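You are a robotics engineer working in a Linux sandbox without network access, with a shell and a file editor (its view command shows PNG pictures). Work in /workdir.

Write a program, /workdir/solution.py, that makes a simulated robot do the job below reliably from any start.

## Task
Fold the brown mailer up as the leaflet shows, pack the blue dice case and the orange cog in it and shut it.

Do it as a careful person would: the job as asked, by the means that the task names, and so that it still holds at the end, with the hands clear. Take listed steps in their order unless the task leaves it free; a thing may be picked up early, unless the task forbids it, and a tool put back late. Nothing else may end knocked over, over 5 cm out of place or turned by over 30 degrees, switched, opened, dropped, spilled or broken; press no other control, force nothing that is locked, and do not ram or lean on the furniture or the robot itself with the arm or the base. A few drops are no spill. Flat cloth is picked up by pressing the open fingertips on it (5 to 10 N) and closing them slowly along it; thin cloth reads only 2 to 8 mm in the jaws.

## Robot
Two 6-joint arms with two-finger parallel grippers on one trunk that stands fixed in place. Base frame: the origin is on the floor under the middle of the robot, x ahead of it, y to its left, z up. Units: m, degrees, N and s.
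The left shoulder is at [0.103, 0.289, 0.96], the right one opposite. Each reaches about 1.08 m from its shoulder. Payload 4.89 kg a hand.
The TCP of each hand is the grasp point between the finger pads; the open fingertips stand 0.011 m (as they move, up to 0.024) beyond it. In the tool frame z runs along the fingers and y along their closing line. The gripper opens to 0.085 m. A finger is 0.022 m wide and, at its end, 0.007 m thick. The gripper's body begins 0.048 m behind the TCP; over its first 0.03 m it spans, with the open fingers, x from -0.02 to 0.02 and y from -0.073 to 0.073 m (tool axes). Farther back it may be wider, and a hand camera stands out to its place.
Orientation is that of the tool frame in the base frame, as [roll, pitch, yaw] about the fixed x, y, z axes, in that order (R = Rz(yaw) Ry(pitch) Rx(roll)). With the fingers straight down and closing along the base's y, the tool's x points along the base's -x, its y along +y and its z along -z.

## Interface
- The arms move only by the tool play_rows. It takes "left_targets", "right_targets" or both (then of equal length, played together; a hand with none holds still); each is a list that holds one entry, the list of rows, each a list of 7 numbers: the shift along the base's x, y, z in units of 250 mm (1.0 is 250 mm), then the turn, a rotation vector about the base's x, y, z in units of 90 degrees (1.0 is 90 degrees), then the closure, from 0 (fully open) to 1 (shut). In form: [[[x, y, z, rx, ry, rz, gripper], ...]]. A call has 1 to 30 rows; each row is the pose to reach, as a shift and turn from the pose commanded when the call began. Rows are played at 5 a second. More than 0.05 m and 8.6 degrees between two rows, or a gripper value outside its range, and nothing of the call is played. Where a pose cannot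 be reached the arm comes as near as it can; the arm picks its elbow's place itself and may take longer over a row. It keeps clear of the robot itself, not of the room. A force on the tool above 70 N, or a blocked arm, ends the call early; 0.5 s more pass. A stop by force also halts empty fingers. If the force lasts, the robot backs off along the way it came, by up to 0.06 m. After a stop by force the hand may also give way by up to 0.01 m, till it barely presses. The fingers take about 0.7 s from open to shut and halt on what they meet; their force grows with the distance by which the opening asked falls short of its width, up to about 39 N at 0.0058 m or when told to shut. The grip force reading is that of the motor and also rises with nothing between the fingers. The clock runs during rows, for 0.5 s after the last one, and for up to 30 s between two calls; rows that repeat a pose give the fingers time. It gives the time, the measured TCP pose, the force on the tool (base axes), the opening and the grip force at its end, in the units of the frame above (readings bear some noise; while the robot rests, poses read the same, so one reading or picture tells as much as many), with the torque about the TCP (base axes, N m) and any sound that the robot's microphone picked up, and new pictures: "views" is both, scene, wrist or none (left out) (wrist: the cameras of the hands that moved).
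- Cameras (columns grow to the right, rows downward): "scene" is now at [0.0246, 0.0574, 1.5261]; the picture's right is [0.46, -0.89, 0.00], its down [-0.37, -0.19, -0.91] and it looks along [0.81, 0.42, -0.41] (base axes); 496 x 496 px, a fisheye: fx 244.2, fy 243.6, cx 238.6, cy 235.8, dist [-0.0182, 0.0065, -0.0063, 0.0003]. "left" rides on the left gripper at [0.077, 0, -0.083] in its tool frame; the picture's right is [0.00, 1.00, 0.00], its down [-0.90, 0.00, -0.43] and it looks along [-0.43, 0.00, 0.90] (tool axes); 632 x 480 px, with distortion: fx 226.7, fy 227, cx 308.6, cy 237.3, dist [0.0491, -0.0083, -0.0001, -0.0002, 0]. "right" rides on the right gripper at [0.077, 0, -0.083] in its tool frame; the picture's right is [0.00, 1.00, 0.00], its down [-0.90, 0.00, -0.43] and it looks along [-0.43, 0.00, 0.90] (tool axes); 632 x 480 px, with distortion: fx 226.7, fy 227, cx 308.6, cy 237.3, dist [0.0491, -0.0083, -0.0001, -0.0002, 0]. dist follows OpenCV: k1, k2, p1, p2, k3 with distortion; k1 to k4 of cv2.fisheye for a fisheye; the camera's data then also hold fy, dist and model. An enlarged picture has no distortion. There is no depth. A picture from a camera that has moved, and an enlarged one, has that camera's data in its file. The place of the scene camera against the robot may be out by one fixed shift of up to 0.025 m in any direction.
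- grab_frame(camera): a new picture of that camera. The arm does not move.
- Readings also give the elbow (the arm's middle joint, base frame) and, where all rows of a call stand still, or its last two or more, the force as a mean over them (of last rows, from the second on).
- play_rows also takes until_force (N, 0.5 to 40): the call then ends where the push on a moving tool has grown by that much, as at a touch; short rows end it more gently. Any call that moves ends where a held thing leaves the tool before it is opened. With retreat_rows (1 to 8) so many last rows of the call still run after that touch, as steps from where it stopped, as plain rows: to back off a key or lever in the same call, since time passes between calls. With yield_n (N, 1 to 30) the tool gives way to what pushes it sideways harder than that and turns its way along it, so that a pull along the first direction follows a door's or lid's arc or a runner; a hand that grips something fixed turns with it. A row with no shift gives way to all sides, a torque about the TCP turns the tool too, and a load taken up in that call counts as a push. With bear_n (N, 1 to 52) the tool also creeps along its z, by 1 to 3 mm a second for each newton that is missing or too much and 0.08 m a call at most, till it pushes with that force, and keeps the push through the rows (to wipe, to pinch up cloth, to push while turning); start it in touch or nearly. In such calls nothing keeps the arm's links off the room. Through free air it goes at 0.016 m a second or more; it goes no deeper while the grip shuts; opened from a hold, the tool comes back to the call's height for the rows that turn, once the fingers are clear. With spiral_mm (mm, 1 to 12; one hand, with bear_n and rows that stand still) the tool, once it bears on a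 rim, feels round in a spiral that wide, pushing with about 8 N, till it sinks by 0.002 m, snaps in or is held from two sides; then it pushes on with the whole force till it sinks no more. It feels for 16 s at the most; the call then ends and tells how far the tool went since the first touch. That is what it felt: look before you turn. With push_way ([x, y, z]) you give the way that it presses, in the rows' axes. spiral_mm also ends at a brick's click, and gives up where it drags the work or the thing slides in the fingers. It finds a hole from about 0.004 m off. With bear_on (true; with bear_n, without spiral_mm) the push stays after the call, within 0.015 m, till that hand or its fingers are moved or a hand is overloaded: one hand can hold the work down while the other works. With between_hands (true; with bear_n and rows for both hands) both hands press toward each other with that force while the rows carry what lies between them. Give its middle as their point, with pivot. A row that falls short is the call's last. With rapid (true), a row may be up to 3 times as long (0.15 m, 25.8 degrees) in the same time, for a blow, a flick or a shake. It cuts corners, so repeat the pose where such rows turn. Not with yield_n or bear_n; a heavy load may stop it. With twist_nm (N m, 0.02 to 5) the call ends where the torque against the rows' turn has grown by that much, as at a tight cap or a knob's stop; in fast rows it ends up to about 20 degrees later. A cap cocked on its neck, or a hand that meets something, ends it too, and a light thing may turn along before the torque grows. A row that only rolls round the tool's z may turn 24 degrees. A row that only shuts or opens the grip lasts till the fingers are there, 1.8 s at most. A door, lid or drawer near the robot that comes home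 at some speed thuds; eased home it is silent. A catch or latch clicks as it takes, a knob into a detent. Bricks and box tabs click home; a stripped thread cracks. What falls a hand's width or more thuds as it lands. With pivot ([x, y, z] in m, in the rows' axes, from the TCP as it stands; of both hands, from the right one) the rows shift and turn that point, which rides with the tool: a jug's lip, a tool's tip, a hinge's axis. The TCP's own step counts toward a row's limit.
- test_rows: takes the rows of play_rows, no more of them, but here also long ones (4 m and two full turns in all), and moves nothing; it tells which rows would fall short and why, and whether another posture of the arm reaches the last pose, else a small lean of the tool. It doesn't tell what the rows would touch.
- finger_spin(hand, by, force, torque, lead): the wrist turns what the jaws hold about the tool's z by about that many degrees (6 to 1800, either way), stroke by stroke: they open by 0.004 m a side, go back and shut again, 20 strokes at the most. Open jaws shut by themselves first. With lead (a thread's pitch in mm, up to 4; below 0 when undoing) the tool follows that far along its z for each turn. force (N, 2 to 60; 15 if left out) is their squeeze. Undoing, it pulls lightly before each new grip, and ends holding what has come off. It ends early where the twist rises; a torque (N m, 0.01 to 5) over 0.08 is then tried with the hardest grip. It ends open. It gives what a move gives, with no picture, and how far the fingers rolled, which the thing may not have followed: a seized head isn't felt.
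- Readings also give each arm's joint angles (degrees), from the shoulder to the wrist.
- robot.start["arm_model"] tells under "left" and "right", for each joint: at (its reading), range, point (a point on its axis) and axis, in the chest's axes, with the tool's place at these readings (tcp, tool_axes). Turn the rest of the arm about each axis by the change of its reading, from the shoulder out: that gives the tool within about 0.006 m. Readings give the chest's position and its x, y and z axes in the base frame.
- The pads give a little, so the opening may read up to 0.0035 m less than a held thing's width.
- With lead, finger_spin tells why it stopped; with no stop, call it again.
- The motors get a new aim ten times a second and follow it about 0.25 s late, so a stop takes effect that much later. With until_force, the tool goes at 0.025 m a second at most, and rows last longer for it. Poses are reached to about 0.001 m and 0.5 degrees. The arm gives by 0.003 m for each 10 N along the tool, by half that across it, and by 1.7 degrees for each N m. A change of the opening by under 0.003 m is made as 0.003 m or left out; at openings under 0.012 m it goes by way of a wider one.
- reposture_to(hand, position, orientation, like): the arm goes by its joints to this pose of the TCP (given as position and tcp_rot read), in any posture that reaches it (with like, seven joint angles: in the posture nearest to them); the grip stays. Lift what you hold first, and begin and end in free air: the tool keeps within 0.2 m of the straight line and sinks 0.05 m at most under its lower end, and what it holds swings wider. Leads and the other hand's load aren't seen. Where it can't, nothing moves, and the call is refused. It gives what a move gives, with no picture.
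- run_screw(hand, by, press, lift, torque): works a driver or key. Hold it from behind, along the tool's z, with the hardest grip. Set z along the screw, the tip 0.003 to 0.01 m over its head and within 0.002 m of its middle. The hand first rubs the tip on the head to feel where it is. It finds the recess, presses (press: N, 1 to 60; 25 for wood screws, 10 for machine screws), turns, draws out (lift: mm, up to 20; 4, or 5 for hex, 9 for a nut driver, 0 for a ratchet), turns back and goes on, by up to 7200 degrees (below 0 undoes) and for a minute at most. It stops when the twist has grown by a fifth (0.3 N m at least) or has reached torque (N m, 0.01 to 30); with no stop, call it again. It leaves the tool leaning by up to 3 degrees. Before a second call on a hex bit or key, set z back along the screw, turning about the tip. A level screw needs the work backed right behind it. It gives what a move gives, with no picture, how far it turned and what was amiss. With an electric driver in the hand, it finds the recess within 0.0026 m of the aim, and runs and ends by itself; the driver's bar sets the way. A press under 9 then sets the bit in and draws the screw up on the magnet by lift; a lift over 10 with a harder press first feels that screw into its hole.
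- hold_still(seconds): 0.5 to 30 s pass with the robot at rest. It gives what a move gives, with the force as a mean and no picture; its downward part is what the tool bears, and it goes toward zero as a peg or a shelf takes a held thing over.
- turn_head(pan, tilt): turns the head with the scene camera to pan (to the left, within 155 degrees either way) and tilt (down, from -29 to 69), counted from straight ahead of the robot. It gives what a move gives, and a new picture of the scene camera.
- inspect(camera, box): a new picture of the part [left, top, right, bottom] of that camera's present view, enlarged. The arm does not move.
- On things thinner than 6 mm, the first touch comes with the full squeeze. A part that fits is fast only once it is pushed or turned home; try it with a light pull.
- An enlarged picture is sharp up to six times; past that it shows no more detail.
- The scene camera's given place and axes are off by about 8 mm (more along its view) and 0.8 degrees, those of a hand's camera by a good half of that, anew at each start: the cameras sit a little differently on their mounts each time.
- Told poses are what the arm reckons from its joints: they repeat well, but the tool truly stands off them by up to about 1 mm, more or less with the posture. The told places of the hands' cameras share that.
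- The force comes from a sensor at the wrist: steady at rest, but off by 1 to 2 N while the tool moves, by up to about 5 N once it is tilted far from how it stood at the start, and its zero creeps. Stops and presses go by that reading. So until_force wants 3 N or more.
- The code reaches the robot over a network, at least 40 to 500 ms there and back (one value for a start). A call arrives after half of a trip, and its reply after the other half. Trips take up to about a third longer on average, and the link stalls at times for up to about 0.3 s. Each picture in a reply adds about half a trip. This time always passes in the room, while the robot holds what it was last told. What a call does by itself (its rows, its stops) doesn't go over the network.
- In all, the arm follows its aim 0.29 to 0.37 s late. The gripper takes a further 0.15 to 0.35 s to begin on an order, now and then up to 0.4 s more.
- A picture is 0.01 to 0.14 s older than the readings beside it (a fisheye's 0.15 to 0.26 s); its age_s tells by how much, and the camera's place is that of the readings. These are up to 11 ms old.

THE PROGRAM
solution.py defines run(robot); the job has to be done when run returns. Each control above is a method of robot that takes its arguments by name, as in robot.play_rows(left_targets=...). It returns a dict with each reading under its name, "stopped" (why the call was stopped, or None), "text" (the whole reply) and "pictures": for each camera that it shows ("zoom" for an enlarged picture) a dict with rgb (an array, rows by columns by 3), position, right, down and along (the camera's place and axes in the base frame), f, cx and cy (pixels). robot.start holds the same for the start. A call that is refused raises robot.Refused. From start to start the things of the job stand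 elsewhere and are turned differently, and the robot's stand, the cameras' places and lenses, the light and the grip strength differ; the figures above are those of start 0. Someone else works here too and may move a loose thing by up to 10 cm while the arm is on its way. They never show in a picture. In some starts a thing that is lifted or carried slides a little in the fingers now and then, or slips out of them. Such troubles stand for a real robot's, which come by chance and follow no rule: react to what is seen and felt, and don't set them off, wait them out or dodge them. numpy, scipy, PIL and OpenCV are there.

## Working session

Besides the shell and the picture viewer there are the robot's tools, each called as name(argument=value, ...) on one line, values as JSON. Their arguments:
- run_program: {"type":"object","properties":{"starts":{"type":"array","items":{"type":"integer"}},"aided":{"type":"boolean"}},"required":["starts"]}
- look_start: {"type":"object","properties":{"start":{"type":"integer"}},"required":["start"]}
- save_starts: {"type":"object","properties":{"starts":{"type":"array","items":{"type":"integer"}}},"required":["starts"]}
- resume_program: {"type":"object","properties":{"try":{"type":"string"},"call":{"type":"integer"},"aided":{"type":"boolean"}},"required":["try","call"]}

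Start 0 reads:
time_s: 0.0
left_position: [0.6047, 0.4563, 1.0735]
left_tcp_rot: [-180.0, 0.1, 179.9]
left_contact_force: [0.0, 0.0, 0.0]
left_moment: [0.0, 0.0, 0.0]
left_grip_width: 0.0851
left_grasp_force: 0.1
left_joint angles: [-18.0, 5.8, 0.0, 94.1, 100.0, 90.0, -18.1]
left_elbow: [0.103, 0.4271, 1.3831]
right_position: [0.4164, -0.5634, 1.0978]
right_tcp_rot: [-180.0, 0.0, -180.0]
right_contact_force: [0.0, 0.0, 0.0]
right_moment: [0.0, 0.0, 0.0]
right_grip_width: 0.0851
right_grasp_force: 0.2
right_joint angles: [-42.3, -18.0, 0.0, 111.6, 93.6, 90.0, -42.3]
right_elbow: [-0.0319, -0.3261, 1.364]
chest position: [-0.0001, -0.0001, 0.96]
chest axes: [[1.0, 0.0, 0.0], [0.0, 1.0, 0.0], [0.0, 0.0, 1.0]]
head pan, tilt: [27.4, 24.3]
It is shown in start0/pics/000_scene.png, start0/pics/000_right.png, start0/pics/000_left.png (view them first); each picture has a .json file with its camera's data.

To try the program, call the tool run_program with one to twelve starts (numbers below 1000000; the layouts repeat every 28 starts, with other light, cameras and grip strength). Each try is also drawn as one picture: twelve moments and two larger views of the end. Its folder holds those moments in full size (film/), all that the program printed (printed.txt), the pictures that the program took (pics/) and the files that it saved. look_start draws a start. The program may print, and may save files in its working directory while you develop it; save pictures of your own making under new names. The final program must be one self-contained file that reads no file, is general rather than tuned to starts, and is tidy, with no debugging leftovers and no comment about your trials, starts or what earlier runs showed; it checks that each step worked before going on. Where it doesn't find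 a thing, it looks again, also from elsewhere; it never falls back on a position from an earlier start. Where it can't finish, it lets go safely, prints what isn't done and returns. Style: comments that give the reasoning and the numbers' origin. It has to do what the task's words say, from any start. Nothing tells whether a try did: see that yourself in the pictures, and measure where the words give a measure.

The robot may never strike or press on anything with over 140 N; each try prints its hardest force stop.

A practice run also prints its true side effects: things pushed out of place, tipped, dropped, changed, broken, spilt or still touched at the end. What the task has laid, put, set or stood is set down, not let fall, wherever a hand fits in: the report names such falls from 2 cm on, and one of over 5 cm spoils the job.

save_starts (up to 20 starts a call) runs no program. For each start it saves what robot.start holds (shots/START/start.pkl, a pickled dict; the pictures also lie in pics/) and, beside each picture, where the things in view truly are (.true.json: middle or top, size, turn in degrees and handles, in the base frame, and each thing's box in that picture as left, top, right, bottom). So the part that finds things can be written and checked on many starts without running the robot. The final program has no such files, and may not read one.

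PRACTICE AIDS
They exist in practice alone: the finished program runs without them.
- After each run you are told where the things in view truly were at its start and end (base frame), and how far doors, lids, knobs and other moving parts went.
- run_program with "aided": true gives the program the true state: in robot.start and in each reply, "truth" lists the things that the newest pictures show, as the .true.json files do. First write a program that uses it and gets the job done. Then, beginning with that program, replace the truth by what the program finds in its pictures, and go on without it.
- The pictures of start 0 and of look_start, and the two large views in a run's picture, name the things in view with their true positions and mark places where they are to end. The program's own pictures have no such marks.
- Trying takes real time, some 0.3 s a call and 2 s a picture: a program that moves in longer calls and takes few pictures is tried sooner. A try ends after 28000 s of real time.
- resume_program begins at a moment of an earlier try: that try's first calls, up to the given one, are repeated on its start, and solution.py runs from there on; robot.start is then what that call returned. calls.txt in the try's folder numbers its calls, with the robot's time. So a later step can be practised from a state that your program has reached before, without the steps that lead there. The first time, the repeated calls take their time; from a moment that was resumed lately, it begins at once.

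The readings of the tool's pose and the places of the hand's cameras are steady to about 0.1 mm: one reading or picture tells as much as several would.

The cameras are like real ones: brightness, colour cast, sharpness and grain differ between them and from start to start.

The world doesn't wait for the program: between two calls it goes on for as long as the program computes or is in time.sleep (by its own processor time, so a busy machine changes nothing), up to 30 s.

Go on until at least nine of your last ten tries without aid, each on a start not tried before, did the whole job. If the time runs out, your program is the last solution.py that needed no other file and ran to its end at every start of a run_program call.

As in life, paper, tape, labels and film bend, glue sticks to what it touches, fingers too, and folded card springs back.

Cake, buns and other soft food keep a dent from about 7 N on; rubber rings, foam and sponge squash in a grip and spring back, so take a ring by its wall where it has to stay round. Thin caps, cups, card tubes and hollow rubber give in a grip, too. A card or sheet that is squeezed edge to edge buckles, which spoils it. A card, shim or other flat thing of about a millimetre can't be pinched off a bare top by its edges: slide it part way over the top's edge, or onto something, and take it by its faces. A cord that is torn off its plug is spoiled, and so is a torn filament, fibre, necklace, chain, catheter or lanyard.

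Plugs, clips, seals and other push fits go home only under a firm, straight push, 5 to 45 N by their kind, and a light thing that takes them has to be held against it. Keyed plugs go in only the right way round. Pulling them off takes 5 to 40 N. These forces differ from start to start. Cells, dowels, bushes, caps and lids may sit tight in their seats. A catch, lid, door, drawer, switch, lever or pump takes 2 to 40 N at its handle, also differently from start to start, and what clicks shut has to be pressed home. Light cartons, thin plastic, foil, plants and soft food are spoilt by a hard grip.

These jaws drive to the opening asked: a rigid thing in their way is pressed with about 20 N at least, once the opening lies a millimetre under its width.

```bash
cd /workdir; ls -laR . | head -50; cat start0/pics/*.json; nproc; free -g; python3 -c "import cv2, numpy, scipy; print(cv2.__version__, numpy.__version__, scipy.__version__)"
```

```text
.:
total 16
drwxr-xr-x  4 agent agent 4096 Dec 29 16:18 .
drwxr-xr-x 22 root  root  4096 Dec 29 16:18 ..
drwxr-xr-x  2 agent agent 4096 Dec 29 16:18 pics
drwxr-xr-x  3 agent agent 4096 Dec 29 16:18 start0

./pics:
total 8
drwxr-xr-x 2 agent agent 4096 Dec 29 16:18 .
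drwxr-xr-x 4 agent agent 4096 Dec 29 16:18 ..

./start0:
total 12
drwxr-xr-x 3 agent agent 4096 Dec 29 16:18 .
drwxr-xr-x 4 agent agent 4096 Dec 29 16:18 ..
drwxr-xr-x 2 agent agent 4096 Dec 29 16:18 pics

./start0/pics:
total 1192
drwxr-xr-x 2 agent agent   4096 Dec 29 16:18 .
drwxr-xr-x 3 agent agent   4096 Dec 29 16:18 ..
-rw-r--r-- 1 agent agent    273 Jan  1  1970 000_left.json
-rw-r--r-- 1 agent agent 454804 Jan  1  1970 000_left.png
-rw-r--r-- 1 agent agent    277 Jan  1  1970 000_right.json
-rw-r--r-- 1 agent agent 344600 Jan  1  1970 000_right.png
-rw-r--r-- 1 agent agent    274 Jan  1  1970 000_scene.json
-rw-r--r-- 1 agent agent 392500 Jan  1  1970 000_scene.png
{"position": [0.5291, 0.4575, 1.1558], "right": [0.001, 1.0, -0.002], "down": [0.902, -0.0001, 0.4317], "along": [0.4317, -0.0022, -0.902], "f": 226.7, "cx": 308.6, "cy": 237.3, "fy": 227.0, "dist": [0.0491, -0.0083, -0.0001, -0.0002, 0], "model": "radial", "age_s": 0.074}{"position": [0.3389, -0.5648, 1.1813], "right": [-0.0003, 1.0, -0.002], "down": [0.9026, 0.0011, 0.4307], "along": [0.4307, -0.0017, -0.9026], "f": 226.7, "cx": 308.6, "cy": 237.3, "fy": 227.0, "dist": [0.0491, -0.0083, -0.0001, -0.0002, 0], "model": "radial", "age_s": 0.074}{"position": [0.0246, 0.0574, 1.5261], "right": [0.4609, -0.8875, 0.0], "down": [-0.3656, -0.1899, -0.9112], "along": [0.8086, 0.4199, -0.412], "f": 244.2, "cx": 238.6, "cy": 235.8, "fy": 243.6, "dist": [-0.0182, 0.0065, -0.0063, 0.0003], "model": "fisheye", "age_s": 0.174}2
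               total        used        free      shared  buff/cache   available
Mem:               3           0           3           0           0           3
Swap:              0           0           0
4.12.0 2.3.5 1.16.1
```

View /workdir/start0/pics/000_scene.png

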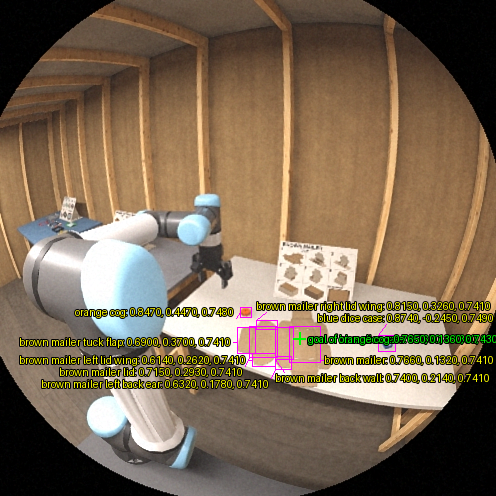

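View /workdir/start0/pics/000_left.png

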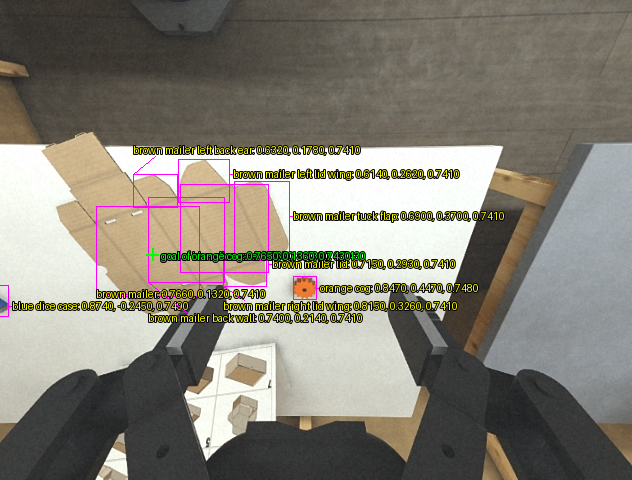

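View /workdir/start0/pics/000_right.png

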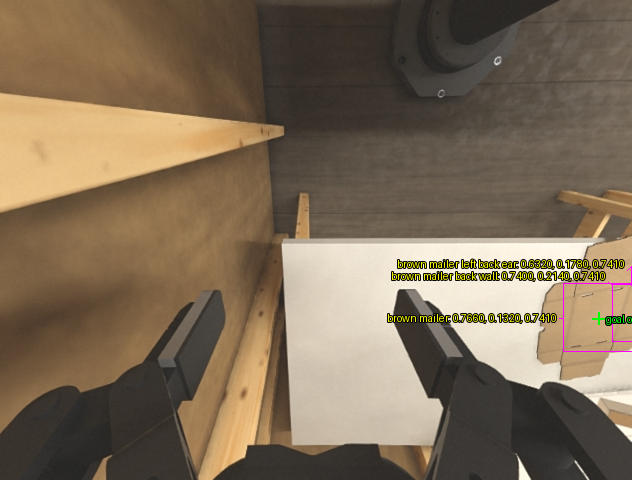

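save_starts(starts=[0,1,2,3,4,5,6,7,8,9,10,11,12,13,14,15,16,17,18,19])

```text
shots/0: start.pkl, pics/000_scene.true.json, pics/000_right.true.json, pics/000_left.true.json
shots/1: start.pkl, pics/000_scene.true.json, pics/000_right.true.json, pics/000_left.true.json
shots/2: start.pkl, pics/000_scene.true.json, pics/000_right.true.json, pics/000_left.true.json
shots/3: start.pkl, pics/000_scene.true.json, pics/000_right.true.json, pics/000_left.true.json
shots/4: start.pkl, pics/000_scene.true.json, pics/000_right.true.json, pics/000_left.true.json
shots/5: start.pkl, pics/000_scene.true.json, pics/000_right.true.json, pics/000_left.true.json
shots/6: start.pkl, pics/000_scene.true.json, pics/000_right.true.json, pics/000_left.true.json
shots/7: start.pkl, pics/000_scene.true.json, pics/000_right.true.json, pics/000_left.true.json
shots/8: start.pkl, pics/000_scene.true.json, pics/000_right.true.json, pics/000_left.true.json
shots/9: start.pkl, pics/000_scene.true.json, pics/000_right.true.json, pics/000_left.true.json
shots/10: start.pkl, pics/000_scene.true.json, pics/000_right.true.json, pics/000_left.true.json
shots/11: start.pkl, pics/000_scene.true.json, pics/000_right.true.json, pics/000_left.true.json
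shots/12: start.pkl, pics/000_scene.true.json, pics/000_right.true.json, pics/000_left.true.json
shots/13: start.pkl, pics/000_scene.true.json, pics/000_right.true.json, pics/000_left.true.json
shots/14: start.pkl, pics/000_scene.true.json, pics/000_right.true.json, pics/000_left.true.json
shots/15: start.pkl, pics/000_scene.true.json, pics/000_right.true.json, pics/000_left.true.json
shots/16: start.pkl, pics/000_scene.true.json, pics/000_right.true.json, pics/000_left.true.json
shots/17: start.pkl, pics/000_scene.true.json, pics/000_right.true.json, pics/000_left.true.json
shots/18: start.pkl, pics/000_scene.true.json, pics/000_right.true.json, pics/000_left.true.json
shots/19: start.pkl, pics/000_scene.true.json, pics/000_right.true.json, pics/000_left.true.json
```

save_starts(starts=[20,21,22,23,24,25,26,27])

```text
shots/20: start.pkl, pics/000_scene.true.json, pics/000_right.true.json, pics/000_left.true.json
shots/21: start.pkl, pics/000_scene.true.json, pics/000_right.true.json, pics/000_left.true.json
shots/22: start.pkl, pics/000_scene.true.json, pics/000_right.true.json, pics/000_left.true.json
shots/23: start.pkl, pics/000_scene.true.json, pics/000_right.true.json, pics/000_left.true.json
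shots/24: start.pkl, pics/000_scene.true.json, pics/000_right.true.json, pics/000_left.true.json
shots/25: start.pkl, pics/000_scene.true.json, pics/000_right.true.json, pics/000_left.true.json
shots/26: start.pkl, pics/000_scene.true.json, pics/000_right.true.json, pics/000_left.true.json
shots/27: start.pkl, pics/000_scene.true.json, pics/000_right.true.json, pics/000_left.true.json
```

```bash
cd /workdir; ls shots/0/pics; cat shots/0/pics/000_scene.true.json; echo; python3 -c "
import pickle
s=pickle.load(open('shots/0/start.pkl','rb'))
for k,v in s.items():
    if k=='pictures':
        for c,p in v.items(): print(c,{a:(b if a!='rgb' else b.shape) for a,b in p.items()})
    else: print(k,repr(v))
"
```

```text
000_left.json
000_left.png
000_left.true.json
000_right.json
000_right.png
000_right.true.json
000_scene.json
000_scene.png
000_scene.true.json
{"time_s": 0.0, "things": [{"name": "brown mailer", "centre": [0.766, 0.132, 0.741], "size": [0.186, 0.108, 0.003], "yaw": 18.0, "tilt": 0, "foot_top_z": [0.74, 0.743], "box": [289, 326, 320, 362]}, {"name": "blue dice case", "centre": [0.874, -0.245, 0.749], "size": [0.058, 0.04, 0.018], "yaw": -152.0, "tilt": 0, "foot_top_z": [0.74, 0.758], "box": [378, 335, 395, 351]}, {"name": "brown mailer inside", "top": [0.765, 0.136, 0.743], "size": [0.142, 0.081], "yaw": 18.0}, {"name": "orange cog", "centre": [0.847, 0.447, 0.748], "size": [0.051, 0.051, 0.017], "yaw": 31.0, "tilt": 0, "foot_top_z": [0.74, 0.757], "box": [240, 307, 251, 317]}, {"name": "brown mailer tuck flap", "centre": [0.69, 0.37, 0.741], "handles": [[0.684, 0.389, 0.741]], "moves": "turns", "axis": [0.95, 0.3, 0.0], "pivot": [0.699, 0.343, 0.741], "now": -0.0, "shut_open": [90.0, 0.0], "box": [237, 327, 255, 353]}, {"name": "brown mailer left lid wing",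 "centre": [0.614, 0.262, 0.741], "handles": [[0.589, 0.265, 0.741]], "moves": "turns", "axis": [-0.3, 0.95, 0.0], "pivot": [0.637, 0.267, 0.741], "now": 0.0, "shut_open": [90.0, 0.0], "box": [252, 353, 275, 366]}, {"name": "brown mailer lid", "centre": [0.715, 0.293, 0.741], "moves": "turns", "axis": [0.95, 0.3, 0.0], "pivot": [0.73, 0.243, 0.741], "now": -0.0, "shut_open": [90.0, 0.0], "box": [249, 326, 277, 357]}, {"name": "brown mailer right lid wing", "centre": [0.815, 0.326, 0.741], "handles": [[0.833, 0.342, 0.741]], "moves": "turns", "axis": [0.3, -0.95, 0.0], "pivot": [0.793, 0.317, 0.741], "now": 0.0, "shut_open": [90.0, 0.0], "box": [256, 320, 277, 329]}, {"name": "brown mailer back wall", "centre": [0.74, 0.214, 0.741], "moves": "turns", "axis": [0.95, 0.3, 0.0], "pivot": [0.75, 0.183, 0.741], "now": -0.0, "shut_open": [90.0, 0.0], "box": [275, 327, 293, 359]}, {"name": "brown mailer left back ear", "centre": [0.632, 0.178, 0.741], "handles": [[0.616, 0.168, 0.741]], "moves": "turns", "axis": [-0.3, 0.95, 0.0], "pivot": [0.654, 0.187, 0.741], "now": 0.0, "shut_open": [90.0, 0.0], "box": [275, 356, 291, 369]}]}
stopped None
text 'time_s: 0.0\nleft_position: [0.6047, 0.4563, 1.0735]\nleft_tcp_rot: [-180.0, 0.1, 179.9]\nleft_contact_force: [0.0, 0.0, 0.0]\nleft_moment: [0.0, 0.0, 0.0]\nleft_grip_width: 0.0851\nleft_grasp_force: 0.1\nleft_joint angles: [-18.0, 5.8, 0.0, 94.1, 100.0, 90.0, -18.1]\nleft_elbow: [0.103, 0.4271, 1.3831]\nright_position: [0.4164, -0.5634, 1.0978]\nright_tcp_rot: [-180.0, 0.0, -180.0]\nright_contact_force: [0.0, 0.0, 0.0]\nright_moment: [0.0, 0.0, 0.0]\nright_grip_width: 0.0851\nright_grasp_force: 0.2\nright_joint angles: [-42.3, -18.0, 0.0, 111.6, 93.6, 90.0, -42.3]\nright_elbow: [-0.0319, -0.3261, 1.364]\nchest position: [-0.0001, -0.0001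, 0.96]\nchest axes: [[1.0, 0.0, 0.0], [0.0, 1.0, 0.0], [0.0, 0.0, 1.0]]\nhead pan, tilt: [27.4, 24.3]'
time_s 0.0
left_position [0.6047, 0.4563, 1.0735]
left_tcp_rot [-180.0, 0.1, 179.9]
left_contact_force [0.0, 0.0, 0.0]
left_moment [0.0, 0.0, 0.0]
left_grip_width 0.0851
left_grasp_force 0.1
left_joint angles [-18.0, 5.8, 0.0, 94.1, 100.0, 90.0, -18.1]
left_elbow [0.103, 0.4271, 1.3831]
right_position [0.4164, -0.5634, 1.0978]
right_tcp_rot [-180.0, 0.0, -180.0]
right_contact_force [0.0, 0.0, 0.0]
right_moment [0.0, 0.0, 0.0]
right_grip_width 0.0851
right_grasp_force 0.2
right_joint angles [-42.3, -18.0, 0.0, 111.6, 93.6, 90.0, -42.3]
right_elbow [-0.0319, -0.3261, 1.364]
chest position [-0.0001, -0.0001, 0.96]
chest axes [[1.0, 0.0, 0.0], [0.0, 1.0, 0.0], [0.0, 0.0, 1.0]]
head pan, tilt [27.4, 24.3]
scene {'position': array([0.0246, 0.0574, 1.5261]), 'right': array([ 0.4609, -0.8875,  0.    ]), 'down': array([-0.3656, -0.1899, -0.9112]), 'along': array([ 0.8086,  0.4199, -0.412 ]), 'f': 244.2, 'cx': 238.6, 'cy': 235.8, 'fy': 243.6, 'dist': array([-0.0182,  0.0065, -0.0063,  0.0003]), 'model': 'fisheye', 'age_s': 0.174, 'rgb': (496, 496, 3)}
right {'position': array([ 0.3389, -0.5648,  1.1813]), 'right': array([-3.e-04,  1.e+00, -2.e-03]), 'down': array([0.9026, 0.0011, 0.4307]), 'along': array([ 0.4307, -0.0017, -0.9026]), 'f': 226.7, 'cx': 308.6, 'cy': 237.3, 'fy': 227.0, 'dist': array([ 0.0491, -0.0083, -0.0001, -0.0002,  0.    ]), 'model': 'radial', 'age_s': 0.074, 'rgb': (480, 632, 3)}
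left {'position': array([0.5291, 0.4575, 1.1558]), 'right': array([ 0.001,  1.   , -0.002]), 'down': array([ 9.020e-01, -1.000e-04,  4.317e-01]), 'along': array([ 0.4317, -0.0022, -0.902 ]), 'f': 226.7, 'cx': 308.6, 'cy': 237.3, 'fy': 227.0, 'dist': array([ 0.0491, -0.0083, -0.0001, -0.0002,  0.    ]), 'model': 'radial', 'age_s': 0.074, 'rgb': (480, 632, 3)}
arm_model {'left': {'at': [-18.02, 5.79, 0.0, 94.11, 99.97, 89.96, -18.09], 'range': [[-170.0, 170.0], [-95.0, 112.0], [0.0, 0.0], [2.0, 164.0], [-66.0, 273.0], [-170.0, 170.0], [-175.0, 175.0]], 'point': [[0.06, 0.42, 0.0], [0.1027, 0.2888, 0.0], [0.1027, 0.2888, 0.0], [0.1029, 0.4266, 0.4228], [0.4701, 0.5461, 0.3554], [0.5094, 0.4253, 0.3554], [0.6047, 0.4562, 0.2555]], 'axis': [[0.0, 0.0, -1.0], [-0.3094, 0.9509, 0.0], [0.0, 0.0, 0.0], [-0.3094, 0.9509, 0.0], [0.3094, -0.9509, 0.0], [0.9509, 0.3094, 0.0011], [-0.0013, 0.0004, 1.0]], 'slides': [False, False, False, False, False, False, False], 'tcp': [0.6049, 0.4562, 0.1135], 'tool_axes': [[-1.0, 0.0011, -0.0013], [0.0011, 1.0, -0.0004], [0.0013, -0.0004, -1.0]]}, 'right': {'at': [-42.34, -18.01, 0.0, 111.58, 93.62, 90.01, -42.35], 'range': [[-170.0, 170.0], [-95.0, 112.0], [0.0, 0.0], [2.0, 164.0], [-66.0, 273.0], [-170.0, 170.0], [-175.0, 175.0]], 'point': [[0.06, -0.42, 0.0], [0.1529, -0.318, 0.0], [0.1529, -0.318, 0.0], [-0.0324, -0.3263, 0.4042], [0.2568, -0.5898, 0.3798], [0.3423, -0.4959, 0.3798], [0.4163, -0.5634, 0.2798]], 'axis': [[0.0, 0.0, 1.0], [0.6735, 0.7392, 0.0], [0.0, 0.0, 0.0], [0.6735, 0.7392, 0.0], [-0.6735, -0.7392, 0.0], [-0.7392, 0.6735, -0.0009], [0.0005, -0.0007, -1.0]], 'slides': [False, False, False, False, False, False, False], 'tcp': [0.4164, -0.5635, 0.1378], 'tool_axes': [[-1.0, -0.0002, -0.0005], [-0.0002, 1.0, -0.0007], [0.0005, -0.0007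, -1.0]]}}
```

```bash
cd /workdir; python3 -c "
from PIL import Image
im=Image.new('RGB',(496*4,496*3))
for i in range(12):
    im.paste(Image.open(f'shots/{i}/pics/000_scene.png'),(496*(i%4),496*(i//4)))
im.save('/tmp/m.png')
"
```

```text
(no output)
```

View /tmp/m.png

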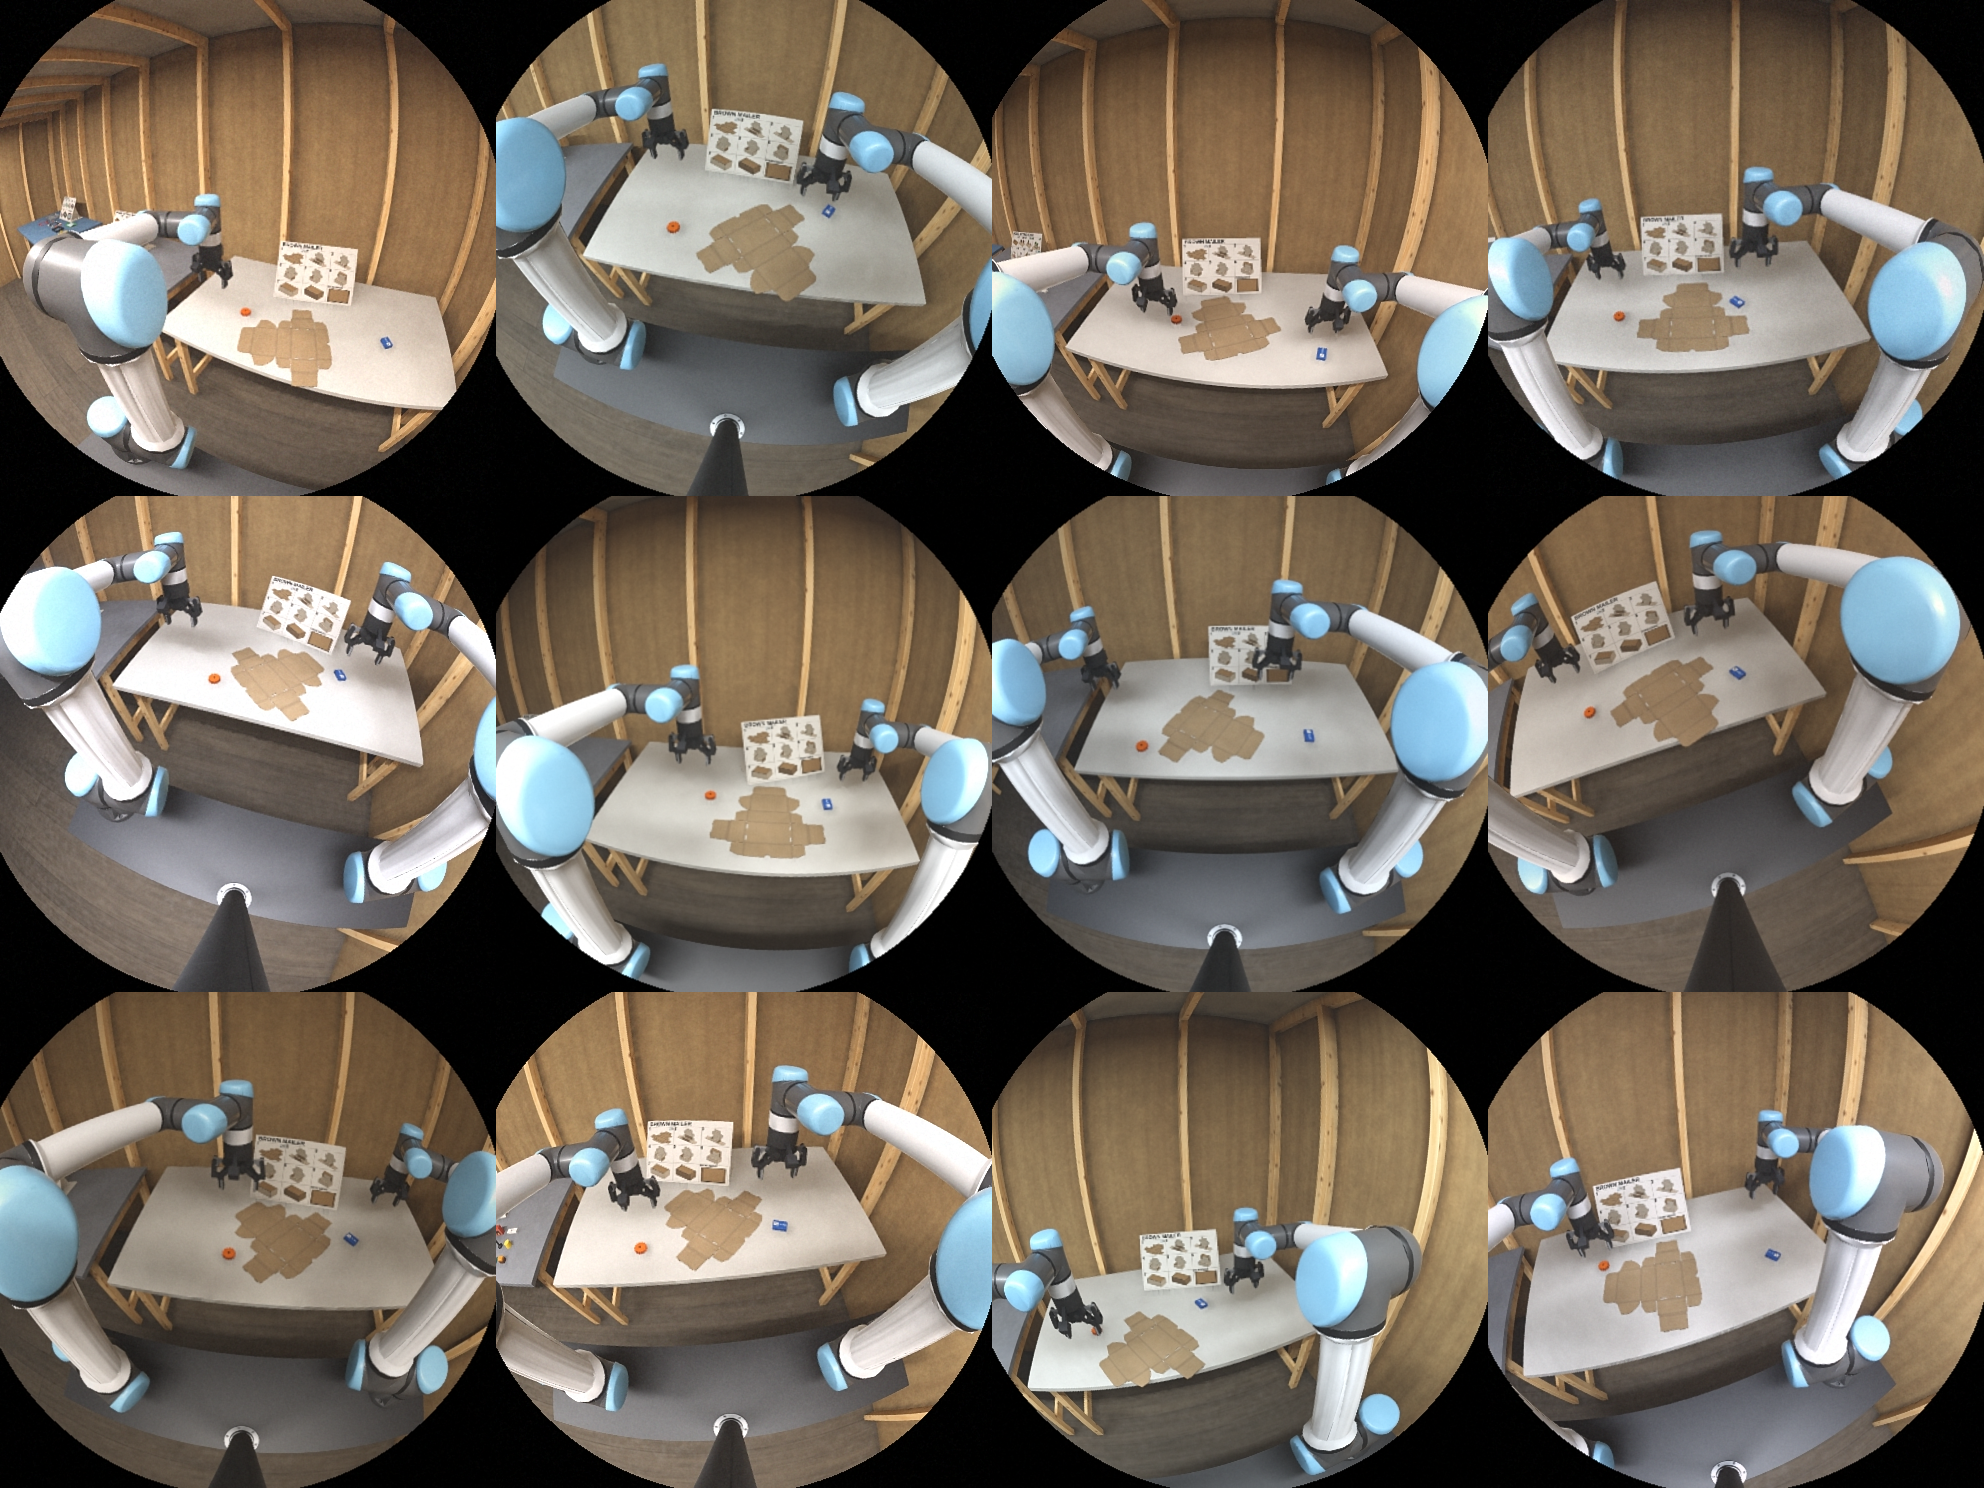

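```bash
cd /workdir; python3 -c "
import json,pickle
for i in range(28):
    T={}
    for c in ['scene','left','right']:
        for t in json.load(open(f'shots/{i}/pics/000_{c}.true.json'))['things']: T[t['name']]=t
    s=pickle.load(open(f'shots/{i}/start.pkl','rb'))
    def f(n):
        t=T.get(n)
        return (t['centre'],t['size'],t['yaw']) if t else None
    print(i,f('brown mailer'),f('blue dice case'),f('orange cog'), s['chest position'], T['brown mailer inside']['size'],[k for k in T if not k.startswith('brown') and k not in ('blue dice case','orange cog')])
names=set()
for i in range(28):
    for c in ['scene','left','right']:
        for t in json.load(open(f'shots/{i}/pics/000_{c}.true.json'))['things']: names.add(t['name'])
print(names)
"
```

```text
0 ([0.766, 0.132, 0.741], [0.186, 0.108, 0.003], 18.0) ([0.874, -0.245, 0.749], [0.058, 0.04, 0.018], -152.0) ([0.847, 0.447, 0.748], [0.051, 0.051, 0.017], 31.0) [-0.0001, -0.0001, 0.96] [0.142, 0.081] []
1 ([0.577, 0.014, 0.741], [0.186, 0.108, 0.003], 133.0) ([0.752, -0.289, 0.749], [0.058, 0.04, 0.018], 148.0) ([0.555, 0.327, 0.748], [0.051, 0.051, 0.017], 54.0) [0.0, 0.0001, 0.9599] [0.142, 0.081] []
2 ([0.762, 0.048, 0.741], [0.186, 0.108, 0.003], -66.0) ([0.656, -0.337, 0.749], [0.058, 0.04, 0.018], 164.0) ([0.821, 0.31, 0.748], [0.051, 0.051, 0.017], 134.0) [-0.0001, 0.0001, 0.9601] [0.142, 0.081] []
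3 ([0.655, 0.06, 0.741], [0.186, 0.108, 0.003], -91.0) ([0.777, -0.14, 0.749], [0.058, 0.04, 0.018], -140.0) ([0.719, 0.383, 0.748], [0.051, 0.051, 0.017], -38.0) [-0.0, -0.0001, 0.9599] [0.142, 0.081] []
4 ([0.725, 0.109, 0.741], [0.186, 0.108, 0.003], -133.0) ([0.862, -0.203, 0.749], [0.058, 0.04, 0.018], -153.0) ([0.654, 0.321, 0.748], [0.051, 0.051, 0.017], -144.0) [0.0, -0.0001, 0.96] [0.142, 0.081] []
5 ([0.642, -0.033, 0.741], [0.186, 0.108, 0.003], -90.0) ([0.807, -0.295, 0.749], [0.058, 0.04, 0.018], -178.0) ([0.825, 0.233, 0.748], [0.051, 0.051, 0.017], 151.0) [-0.0001, -0.0001, 0.96] [0.142, 0.081] []
6 ([0.734, 0.109, 0.741], [0.186, 0.108, 0.003], 150.0) ([0.646, -0.351, 0.749], [0.058, 0.04, 0.018], -5.0) ([0.588, 0.334, 0.748], [0.051, 0.051, 0.017], -167.0) [0.0, 0.0, 0.96] [0.142, 0.081] []
7 ([0.659, -0.002, 0.741], [0.186, 0.108, 0.003], 109.0) ([0.62, -0.31, 0.749], [0.058, 0.04, 0.018], 22.0) ([0.66, 0.316, 0.748], [0.051, 0.051, 0.017], -74.0) [-0.0, 0.0001, 0.96] [0.142, 0.081] []
8 ([0.636, -0.125, 0.741], [0.186, 0.108, 0.003], -43.0) ([0.671, -0.386, 0.749], [0.058, 0.04, 0.018], 44.0) ([0.555, 0.118, 0.748], [0.051, 0.051, 0.017], 120.0) [-0.0001, 0.0002, 0.9601] [0.142, 0.081] []
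9 ([0.639, -0.051, 0.741], [0.186, 0.108, 0.003], -43.0) ([0.605, -0.276, 0.749], [0.058, 0.04, 0.018], 72.0) ([0.556, 0.278, 0.748], [0.051, 0.051, 0.017], -46.0) [-0.0002, -0.0001, 0.96] [0.142, 0.081] []
10 ([0.747, 0.004, 0.741], [0.186, 0.108, 0.003], 30.0) ([0.924, -0.231, 0.749], [0.058, 0.04, 0.018], -162.0) ([0.866, 0.292, 0.748], [0.051, 0.051, 0.017], 150.0) [0.0, 0.0, 0.9599] [0.142, 0.081] []
11 ([0.64, -0.056, 0.741], [0.186, 0.108, 0.003], -10.0) ([0.593, -0.494, 0.749], [0.058, 0.04, 0.018], -147.0) ([0.808, 0.212, 0.748], [0.051, 0.051, 0.017], 53.0) [-0.0002, -0.0001, 0.9599] [0.142, 0.081] []
12 ([0.733, -0.114, 0.741], [0.186, 0.108, 0.003], -133.0) ([0.623, -0.386, 0.749], [0.058, 0.04, 0.018], -133.0) ([0.674, 0.167, 0.748], [0.051, 0.051, 0.017], 77.0) [0.0001, 0.0, 0.9597] [0.142, 0.081] []
13 ([0.612, 0.064, 0.741], [0.186, 0.108, 0.003], -101.0) ([0.641, -0.388, 0.749], [0.058, 0.04, 0.018], -19.0) ([0.619, 0.348, 0.748], [0.051, 0.051, 0.017], -83.0) [-0.0001, -0.0, 0.9601] [0.142, 0.081] []
14 ([0.694, -0.166, 0.741], [0.186, 0.108, 0.003], -32.0) ([0.502, -0.361, 0.749], [0.058, 0.04, 0.018], 127.0) ([0.665, 0.146, 0.748], [0.051, 0.051, 0.017], -104.0) [-0.0002, 0.0003, 0.96] [0.142, 0.081] []
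15 ([0.733, 0.022, 0.741], [0.186, 0.108, 0.003], 104.0) ([0.634, -0.454, 0.749], [0.058, 0.04, 0.018], 67.0) ([0.785, 0.329, 0.748], [0.051, 0.051, 0.017], -77.0) [0.0001, -0.0001, 0.9599] [0.142, 0.081] []
16 ([0.708, -0.007, 0.741], [0.186, 0.108, 0.003], -172.0) ([0.606, -0.416, 0.749], [0.058, 0.04, 0.018], -178.0) ([0.878, 0.375, 0.748], [0.051, 0.051, 0.017], 168.0) [0.0, 0.0001, 0.9599] [0.142, 0.081] []
17 ([0.681, -0.03, 0.741], [0.186, 0.108, 0.003], -148.0) ([0.635, -0.345, 0.749], [0.058, 0.04, 0.018], -22.0) ([0.621, 0.175, 0.748], [0.051, 0.051, 0.017], 117.0) [0.0, 0.0001, 0.9598] [0.142, 0.081] []
18 ([0.784, -0.032, 0.741], [0.186, 0.108, 0.003], 114.0) ([0.629, -0.488, 0.749], [0.058, 0.04, 0.018], -61.0) ([0.608, 0.264, 0.748], [0.051, 0.051, 0.017], -95.0) [0.0001, -0.0, 0.9599] [0.142, 0.081] []
19 ([0.69, 0.09, 0.741], [0.186, 0.108, 0.003], -155.0) ([0.774, -0.274, 0.749], [0.058, 0.04, 0.018], 165.0) ([0.89, 0.282, 0.748], [0.051, 0.051, 0.017], -123.0) [-0.0, -0.0002, 0.9602] [0.142, 0.081] []
20 ([0.622, 0.1, 0.741], [0.186, 0.108, 0.003], -101.0) ([0.71, -0.179, 0.749], [0.058, 0.04, 0.018], 31.0) ([0.828, 0.328, 0.748], [0.051, 0.051, 0.017], -107.0) [-0.0001, -0.0001, 0.9601] [0.142, 0.081] []
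21 ([0.658, -0.077, 0.741], [0.186, 0.108, 0.003], -101.0) ([0.777, -0.414, 0.749], [0.058, 0.04, 0.018], 114.0) ([0.825, 0.088, 0.748], [0.051, 0.051, 0.017], -126.0) [0.0001, -0.0001, 0.9599] [0.142, 0.081] []
22 ([0.777, -0.156, 0.741], [0.186, 0.108, 0.003], 46.0) ([0.815, -0.413, 0.749], [0.058, 0.04, 0.018], 114.0) ([0.533, 0.111, 0.748], [0.051, 0.051, 0.017], -37.0) [-0.0001, -0.0, 0.9601] [0.142, 0.081] []
23 ([0.698, -0.111, 0.741], [0.186, 0.108, 0.003], -134.0) ([0.463, -0.377, 0.749], [0.058, 0.04, 0.018], 70.0) ([0.846, 0.131, 0.748], [0.051, 0.051, 0.017], 25.0) [0.0001, 0.0, 0.9601] [0.142, 0.081] []
24 ([0.694, -0.121, 0.741], [0.186, 0.108, 0.003], 86.0) ([0.579, -0.43, 0.749], [0.058, 0.04, 0.018], -108.0) ([0.687, 0.203, 0.748], [0.051, 0.051, 0.017], -18.0) [-0.0, -0.0001, 0.96] [0.142, 0.081] []
25 ([0.611, -0.126, 0.741], [0.186, 0.108, 0.003], -150.0) ([0.628, -0.466, 0.749], [0.058, 0.04, 0.018], 50.0) ([0.516, 0.187, 0.748], [0.051, 0.051, 0.017], -10.0) [-0.0001, 0.0001, 0.9601] [0.142, 0.081] []
26 ([0.506, -0.049, 0.741], [0.186, 0.108, 0.003], -99.0) ([0.701, -0.249, 0.749], [0.058, 0.04, 0.018], 29.0) ([0.682, 0.16, 0.748], [0.051, 0.051, 0.017], 62.0) [0.0, 0.0, 0.96] [0.142, 0.081] []
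27 ([0.741, 0.153, 0.741], [0.186, 0.108, 0.003], 140.0) ([0.709, -0.269, 0.749], [0.058, 0.04, 0.018], -35.0) ([0.674, 0.431, 0.748], [0.051, 0.051, 0.017], -46.0) [0.0, 0.0001, 0.9599] [0.142, 0.081] []
{'blue dice case', 'brown mailer left front ear', 'brown mailer', 'brown mailer back wall', 'brown mailer inside', 'brown mailer right back ear', 'brown mailer right lid wing', 'brown mailer right outer wall', 'brown mailer lid', 'brown mailer left lid wing', 'brown mailer right inner wall', 'brown mailer left wall top', 'brown mailer left inner wall', 'orange cog', 'brown mailer left outer wall', 'brown mailer right wall top', 'brown mailer right front ear', 'brown mailer tuck flap', 'brown mailer front wall', 'brown mailer left back ear'}
```

```bash
cd /workdir; cat > solution.py <<'E'
import numpy as np
def run(robot):
    r=robot.turn_head(pan=10,tilt=35)
    p=r['pictures']['scene']
    print(r['text'])
    print({k:v for k,v in r.items() if k not in('pictures','text')})
    from PIL import Image
    Image.fromarray(p['rgb']).save('a.png')
    robot.inspect(camera='scene',box=[170,160,290,260])
    robot.inspect(camera='scene',box=[140,220,320,360])
E
```

```text
(no output)
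```

run_program(starts=[0], aided=true)

```text
start 0: the program ran to its end; ended at 2 s after 3 calls; force stops 0; side effects: none; picture: runs/003_start0/film.png
truly, at the start (base frame, m): brown mailer middle [0.766, 0.132, 0.741], turned 18.0 degrees; blue dice case middle [0.874, -0.245, 0.749], turned -152.0 degrees; brown mailer inside top [0.765, 0.136, 0.743], turned 18.0 degrees; orange cog middle [0.847, 0.447, 0.748], turned 31.0 degrees; brown mailer tuck flap middle [0.69, 0.37, 0.741], turned to -0.0 degrees (shut 90.0, open 0.0); brown mailer left lid wing middle [0.614, 0.262, 0.741], turned to 0.0 degrees (shut 90.0, open 0.0); brown mailer lid middle [0.715, 0.293, 0.741], turned to -0.0 degrees (shut 90.0, open 0.0); brown mailer right lid wing middle [0.815, 0.326, 0.741], turned to 0.0 degrees (shut 90.0, open 0.0); brown mailer back wall middle [0.74, 0.214, 0.741], turned to -0.0 degrees (shut 90.0, open 0.0); brown mailer left back ear middle [0.632, 0.178, 0.741], turned to 0.0 degrees (shut 90.0, open 0.0)
truly, at the end (base frame, m): brown mailer middle [0.766, 0.132, 0.741], turned 18.0 degrees; blue dice case middle [0.874, -0.245, 0.749], turned -152.0 degrees; brown mailer inside top [0.765, 0.136, 0.743], turned 18.0 degrees; orange cog middle [0.847, 0.447, 0.748], turned 31.0 degrees; brown mailer tuck flap middle [0.69, 0.37, 0.741], turned to -0.0 degrees (shut 90.0, open 0.0); brown mailer left lid wing middle [0.614, 0.262, 0.741], turned to 0.0 degrees (shut 90.0, open 0.0); brown mailer lid middle [0.715, 0.293, 0.741], turned to -0.0 degrees (shut 90.0, open 0.0); brown mailer right lid wing middle [0.815, 0.326, 0.741], turned to 0.0 degrees (shut 90.0, open 0.0); brown mailer back wall middle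 [0.74, 0.214, 0.741], turned to -0.0 degrees (shut 90.0, open 0.0); brown mailer left back ear middle [0.632, 0.178, 0.741], turned to 0.0 degrees (shut 90.0, open 0.0)
truly, parts that move: brown mailer tuck flap turns from 90 (shut) to 0 (open) degrees: -0 at the start, -0 to -0 on the way, -0 at the end; brown mailer left lid wing turns from 90 (shut) to 0 (open) degrees: 0 at the start, 0 to 0 on the way, 0 at the end; brown mailer lid turns from 90 (shut) to 0 (open) degrees: -0 at the start, -0 to -0 on the way, -0 at the end; brown mailer right lid wing turns from 90 (shut) to 0 (open) degrees: 0 at the start, 0 to 0 on the way, 0 at the end; brown mailer back wall turns from 90 (shut) to 0 (open) degrees: -0 at the start, -0 to -0 on the way, -0 at the end; brown mailer left back ear turns from 90 (shut) to 0 (open) degrees: 0 at the start, 0 to 0 on the way, 0 at the end
.9], 'left_contact_force': [-0.3, 0.2, -0.1], 'left_moment': [-0.02, -0.04, 0.0], 'left_grip_width': 0.0851, 'left_grasp_force': 0.2, 'left_joint angles': [-18.0, 5.8, 0.0, 94.1, 100.0, 90.0, -18.1], 'left_elbow': [0.103, 0.4271, 1.3831], 'right_position': [0.4163, -0.5633, 1.0978], 'right_tcp_rot': [-180.0, 0.0, -180.0], 'right_contact_force': [0.3, 0.5, 0.3], 'right_moment': [-0.06, 0.05, 0.0], 'right_grip_width': 0.0851, 'right_grasp_force': 0.0, 'right_joint angles': [-42.3, -18.0, 0.0, 111.6, 93.6, 90.0, -42.3], 'right_elbow': [-0.0319, -0.3261, 1.364], 'chest position': [-0.0001, -0.0001, 0.96], 'chest axes': [[1.0, 0.0, 0.0], [0.0, 1.0, 0.0], [0.0, 0.0, 1.0]], 'head pan, tilt': [10.0, 34.9], 'truth': [{'name': 'brown mailer', 'centre': [0.766, 0.132, 0.741], 'size': [0.186, 0.108, 0.003], 'yaw': 18.0, 'tilt': 0, 'foot_top_z': [0.74, 0.743]}, {'name': 'blue dice case', 'centre': [0.874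, -0.245, 0.749], 'size': [0.058, 0.04, 0.018], 'yaw': -152.0, 'tilt': 0, 'foot_top_z': [0.74, 0.758]}, {'name': 'brown mailer inside', 'top': [0.765, 0.136, 0.743], 'size': [0.142, 0.081], 'yaw': 18.0}, {'name': 'orange cog', 'centre': [0.847, 0.447, 0.748], 'size': [0.051, 0.051, 0.017], 'yaw': 31.0, 'tilt': 0, 'foot_top_z': [0.74, 0.757]}, {'name': 'brown mailer tuck flap', 'centre': [0.69, 0.37, 0.741], 'handles': [[0.684, 0.389, 0.741]], 'moves': 'turns', 'axis': [0.95, 0.3, 0.0], 'pivot': [0.699, 0.343, 0.741], 'now': -0.0, 'shut_open': [90.0, 0.0]}, {'name': 'brown mailer left lid wing', 'centre': [0.614, 0.262, 0.741], 'handles': [[0.589, 0.265, 0.741]], 'moves': 'turns', 'axis': [-0.3, 0.95, 0.0], 'pivot': [0.637, 0.267, 0.741], 'now': 0.0, 'shut_open': [90.0, 0.0]}, {'name': 'brown mailer lid', 'centre': [0.715, 0.293, 0.741], 'moves': 'turns', 'axis': [0.95, 0.3, 0.0], 'pivot': [0.73, 0.243, 0.741], 'now': -0.0, 'shut_open': [90.0, 0.0]}, {'name': 'brown mailer right lid wing', 'centre': [0.815, 0.326, 0.741], 'handles': [[0.833, 0.342, 0.741]], 'moves': 'turns', 'axis': [0.3, -0.95, 0.0], 'pivot': [0.793, 0.317, 0.741], 'now': 0.0, 'shut_open': [90.0, 0.0]}, {'name': 'brown mailer back wall', 'centre': [0.74, 0.214, 0.741], 'moves': 'turns', 'axis': [0.95, 0.3, 0.0], 'pivot': [0.75, 0.183, 0.741], 'now': -0.0, 'shut_open': [90.0, 0.0]}, {'name': 'brown mailer left back ear', 'centre': [0.632, 0.178, 0.741], 'handles': [[0.616, 0.168, 0.741]], 'moves': 'turns', 'axis': [-0.3, 0.95, 0.0], 'pivot': [0.654, 0.187, 0.741], 'now': 0.0, 'shut_open': [90.0, 0.0]}]}
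```

```bash
cd /workdir; ls -R runs/003_start0; cat runs/003_start0/calls.txt; cat runs/003_start0/pics/*zoom.json; python3 -c "
from PIL import Image
import glob
for f in sorted(glob.glob('runs/003_start0/pics/*.png')): print(f, Image.open(f).size)"
```

```text
runs/003_start0:
a.png
calls.txt
film
film.png
pics
printed.txt
solution.py

runs/003_start0/film:
00_0s.png
01_0s.png
02_0s.png
03_1s.png
04_1s.png
05_1s.png
06_1s.png
07_1s.png
08_1s.png
09_2s.png
10_2s.png
11_2s.png

runs/003_start0/pics:
000_left.json
000_left.png
000_right.json
000_right.png
000_scene.json
000_scene.png
001_scene.json
001_scene.png
002_zoom.json
002_zoom.png
003_zoom.json
003_zoom.png
1 1.3 s turn_head
2 1.5 s inspect
3 1.6 s inspect
{"position": [0.0295, 0.0203, 1.5037], "right": [0.1733, -0.9849, 0.0], "down": [-0.5635, -0.0992, -0.8201], "along": [0.8077, 0.1421, -0.5722], "f": 952.1, "cx": 285.0, "cy": 357.1, "age_s": 0.179}{"position": [0.0295, 0.0203, 1.5037], "right": [0.1733, -0.9849, 0.0], "down": [-0.5635, -0.0992, -0.8201], "along": [0.8077, 0.1421, -0.5722], "f": 575.3, "cx": 274.3, "cy": 94.4, "age_s": 0.17}runs/003_start0/pics/000_left.png (632, 480)
runs/003_start0/pics/000_right.png (632, 480)
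runs/003_start0/pics/000_scene.png (496, 496)
runs/003_start0/pics/001_scene.png (496, 496)
runs/003_start0/pics/002_zoom.png (496, 496)
runs/003_start0/pics/003_zoom.png (496, 496)
```

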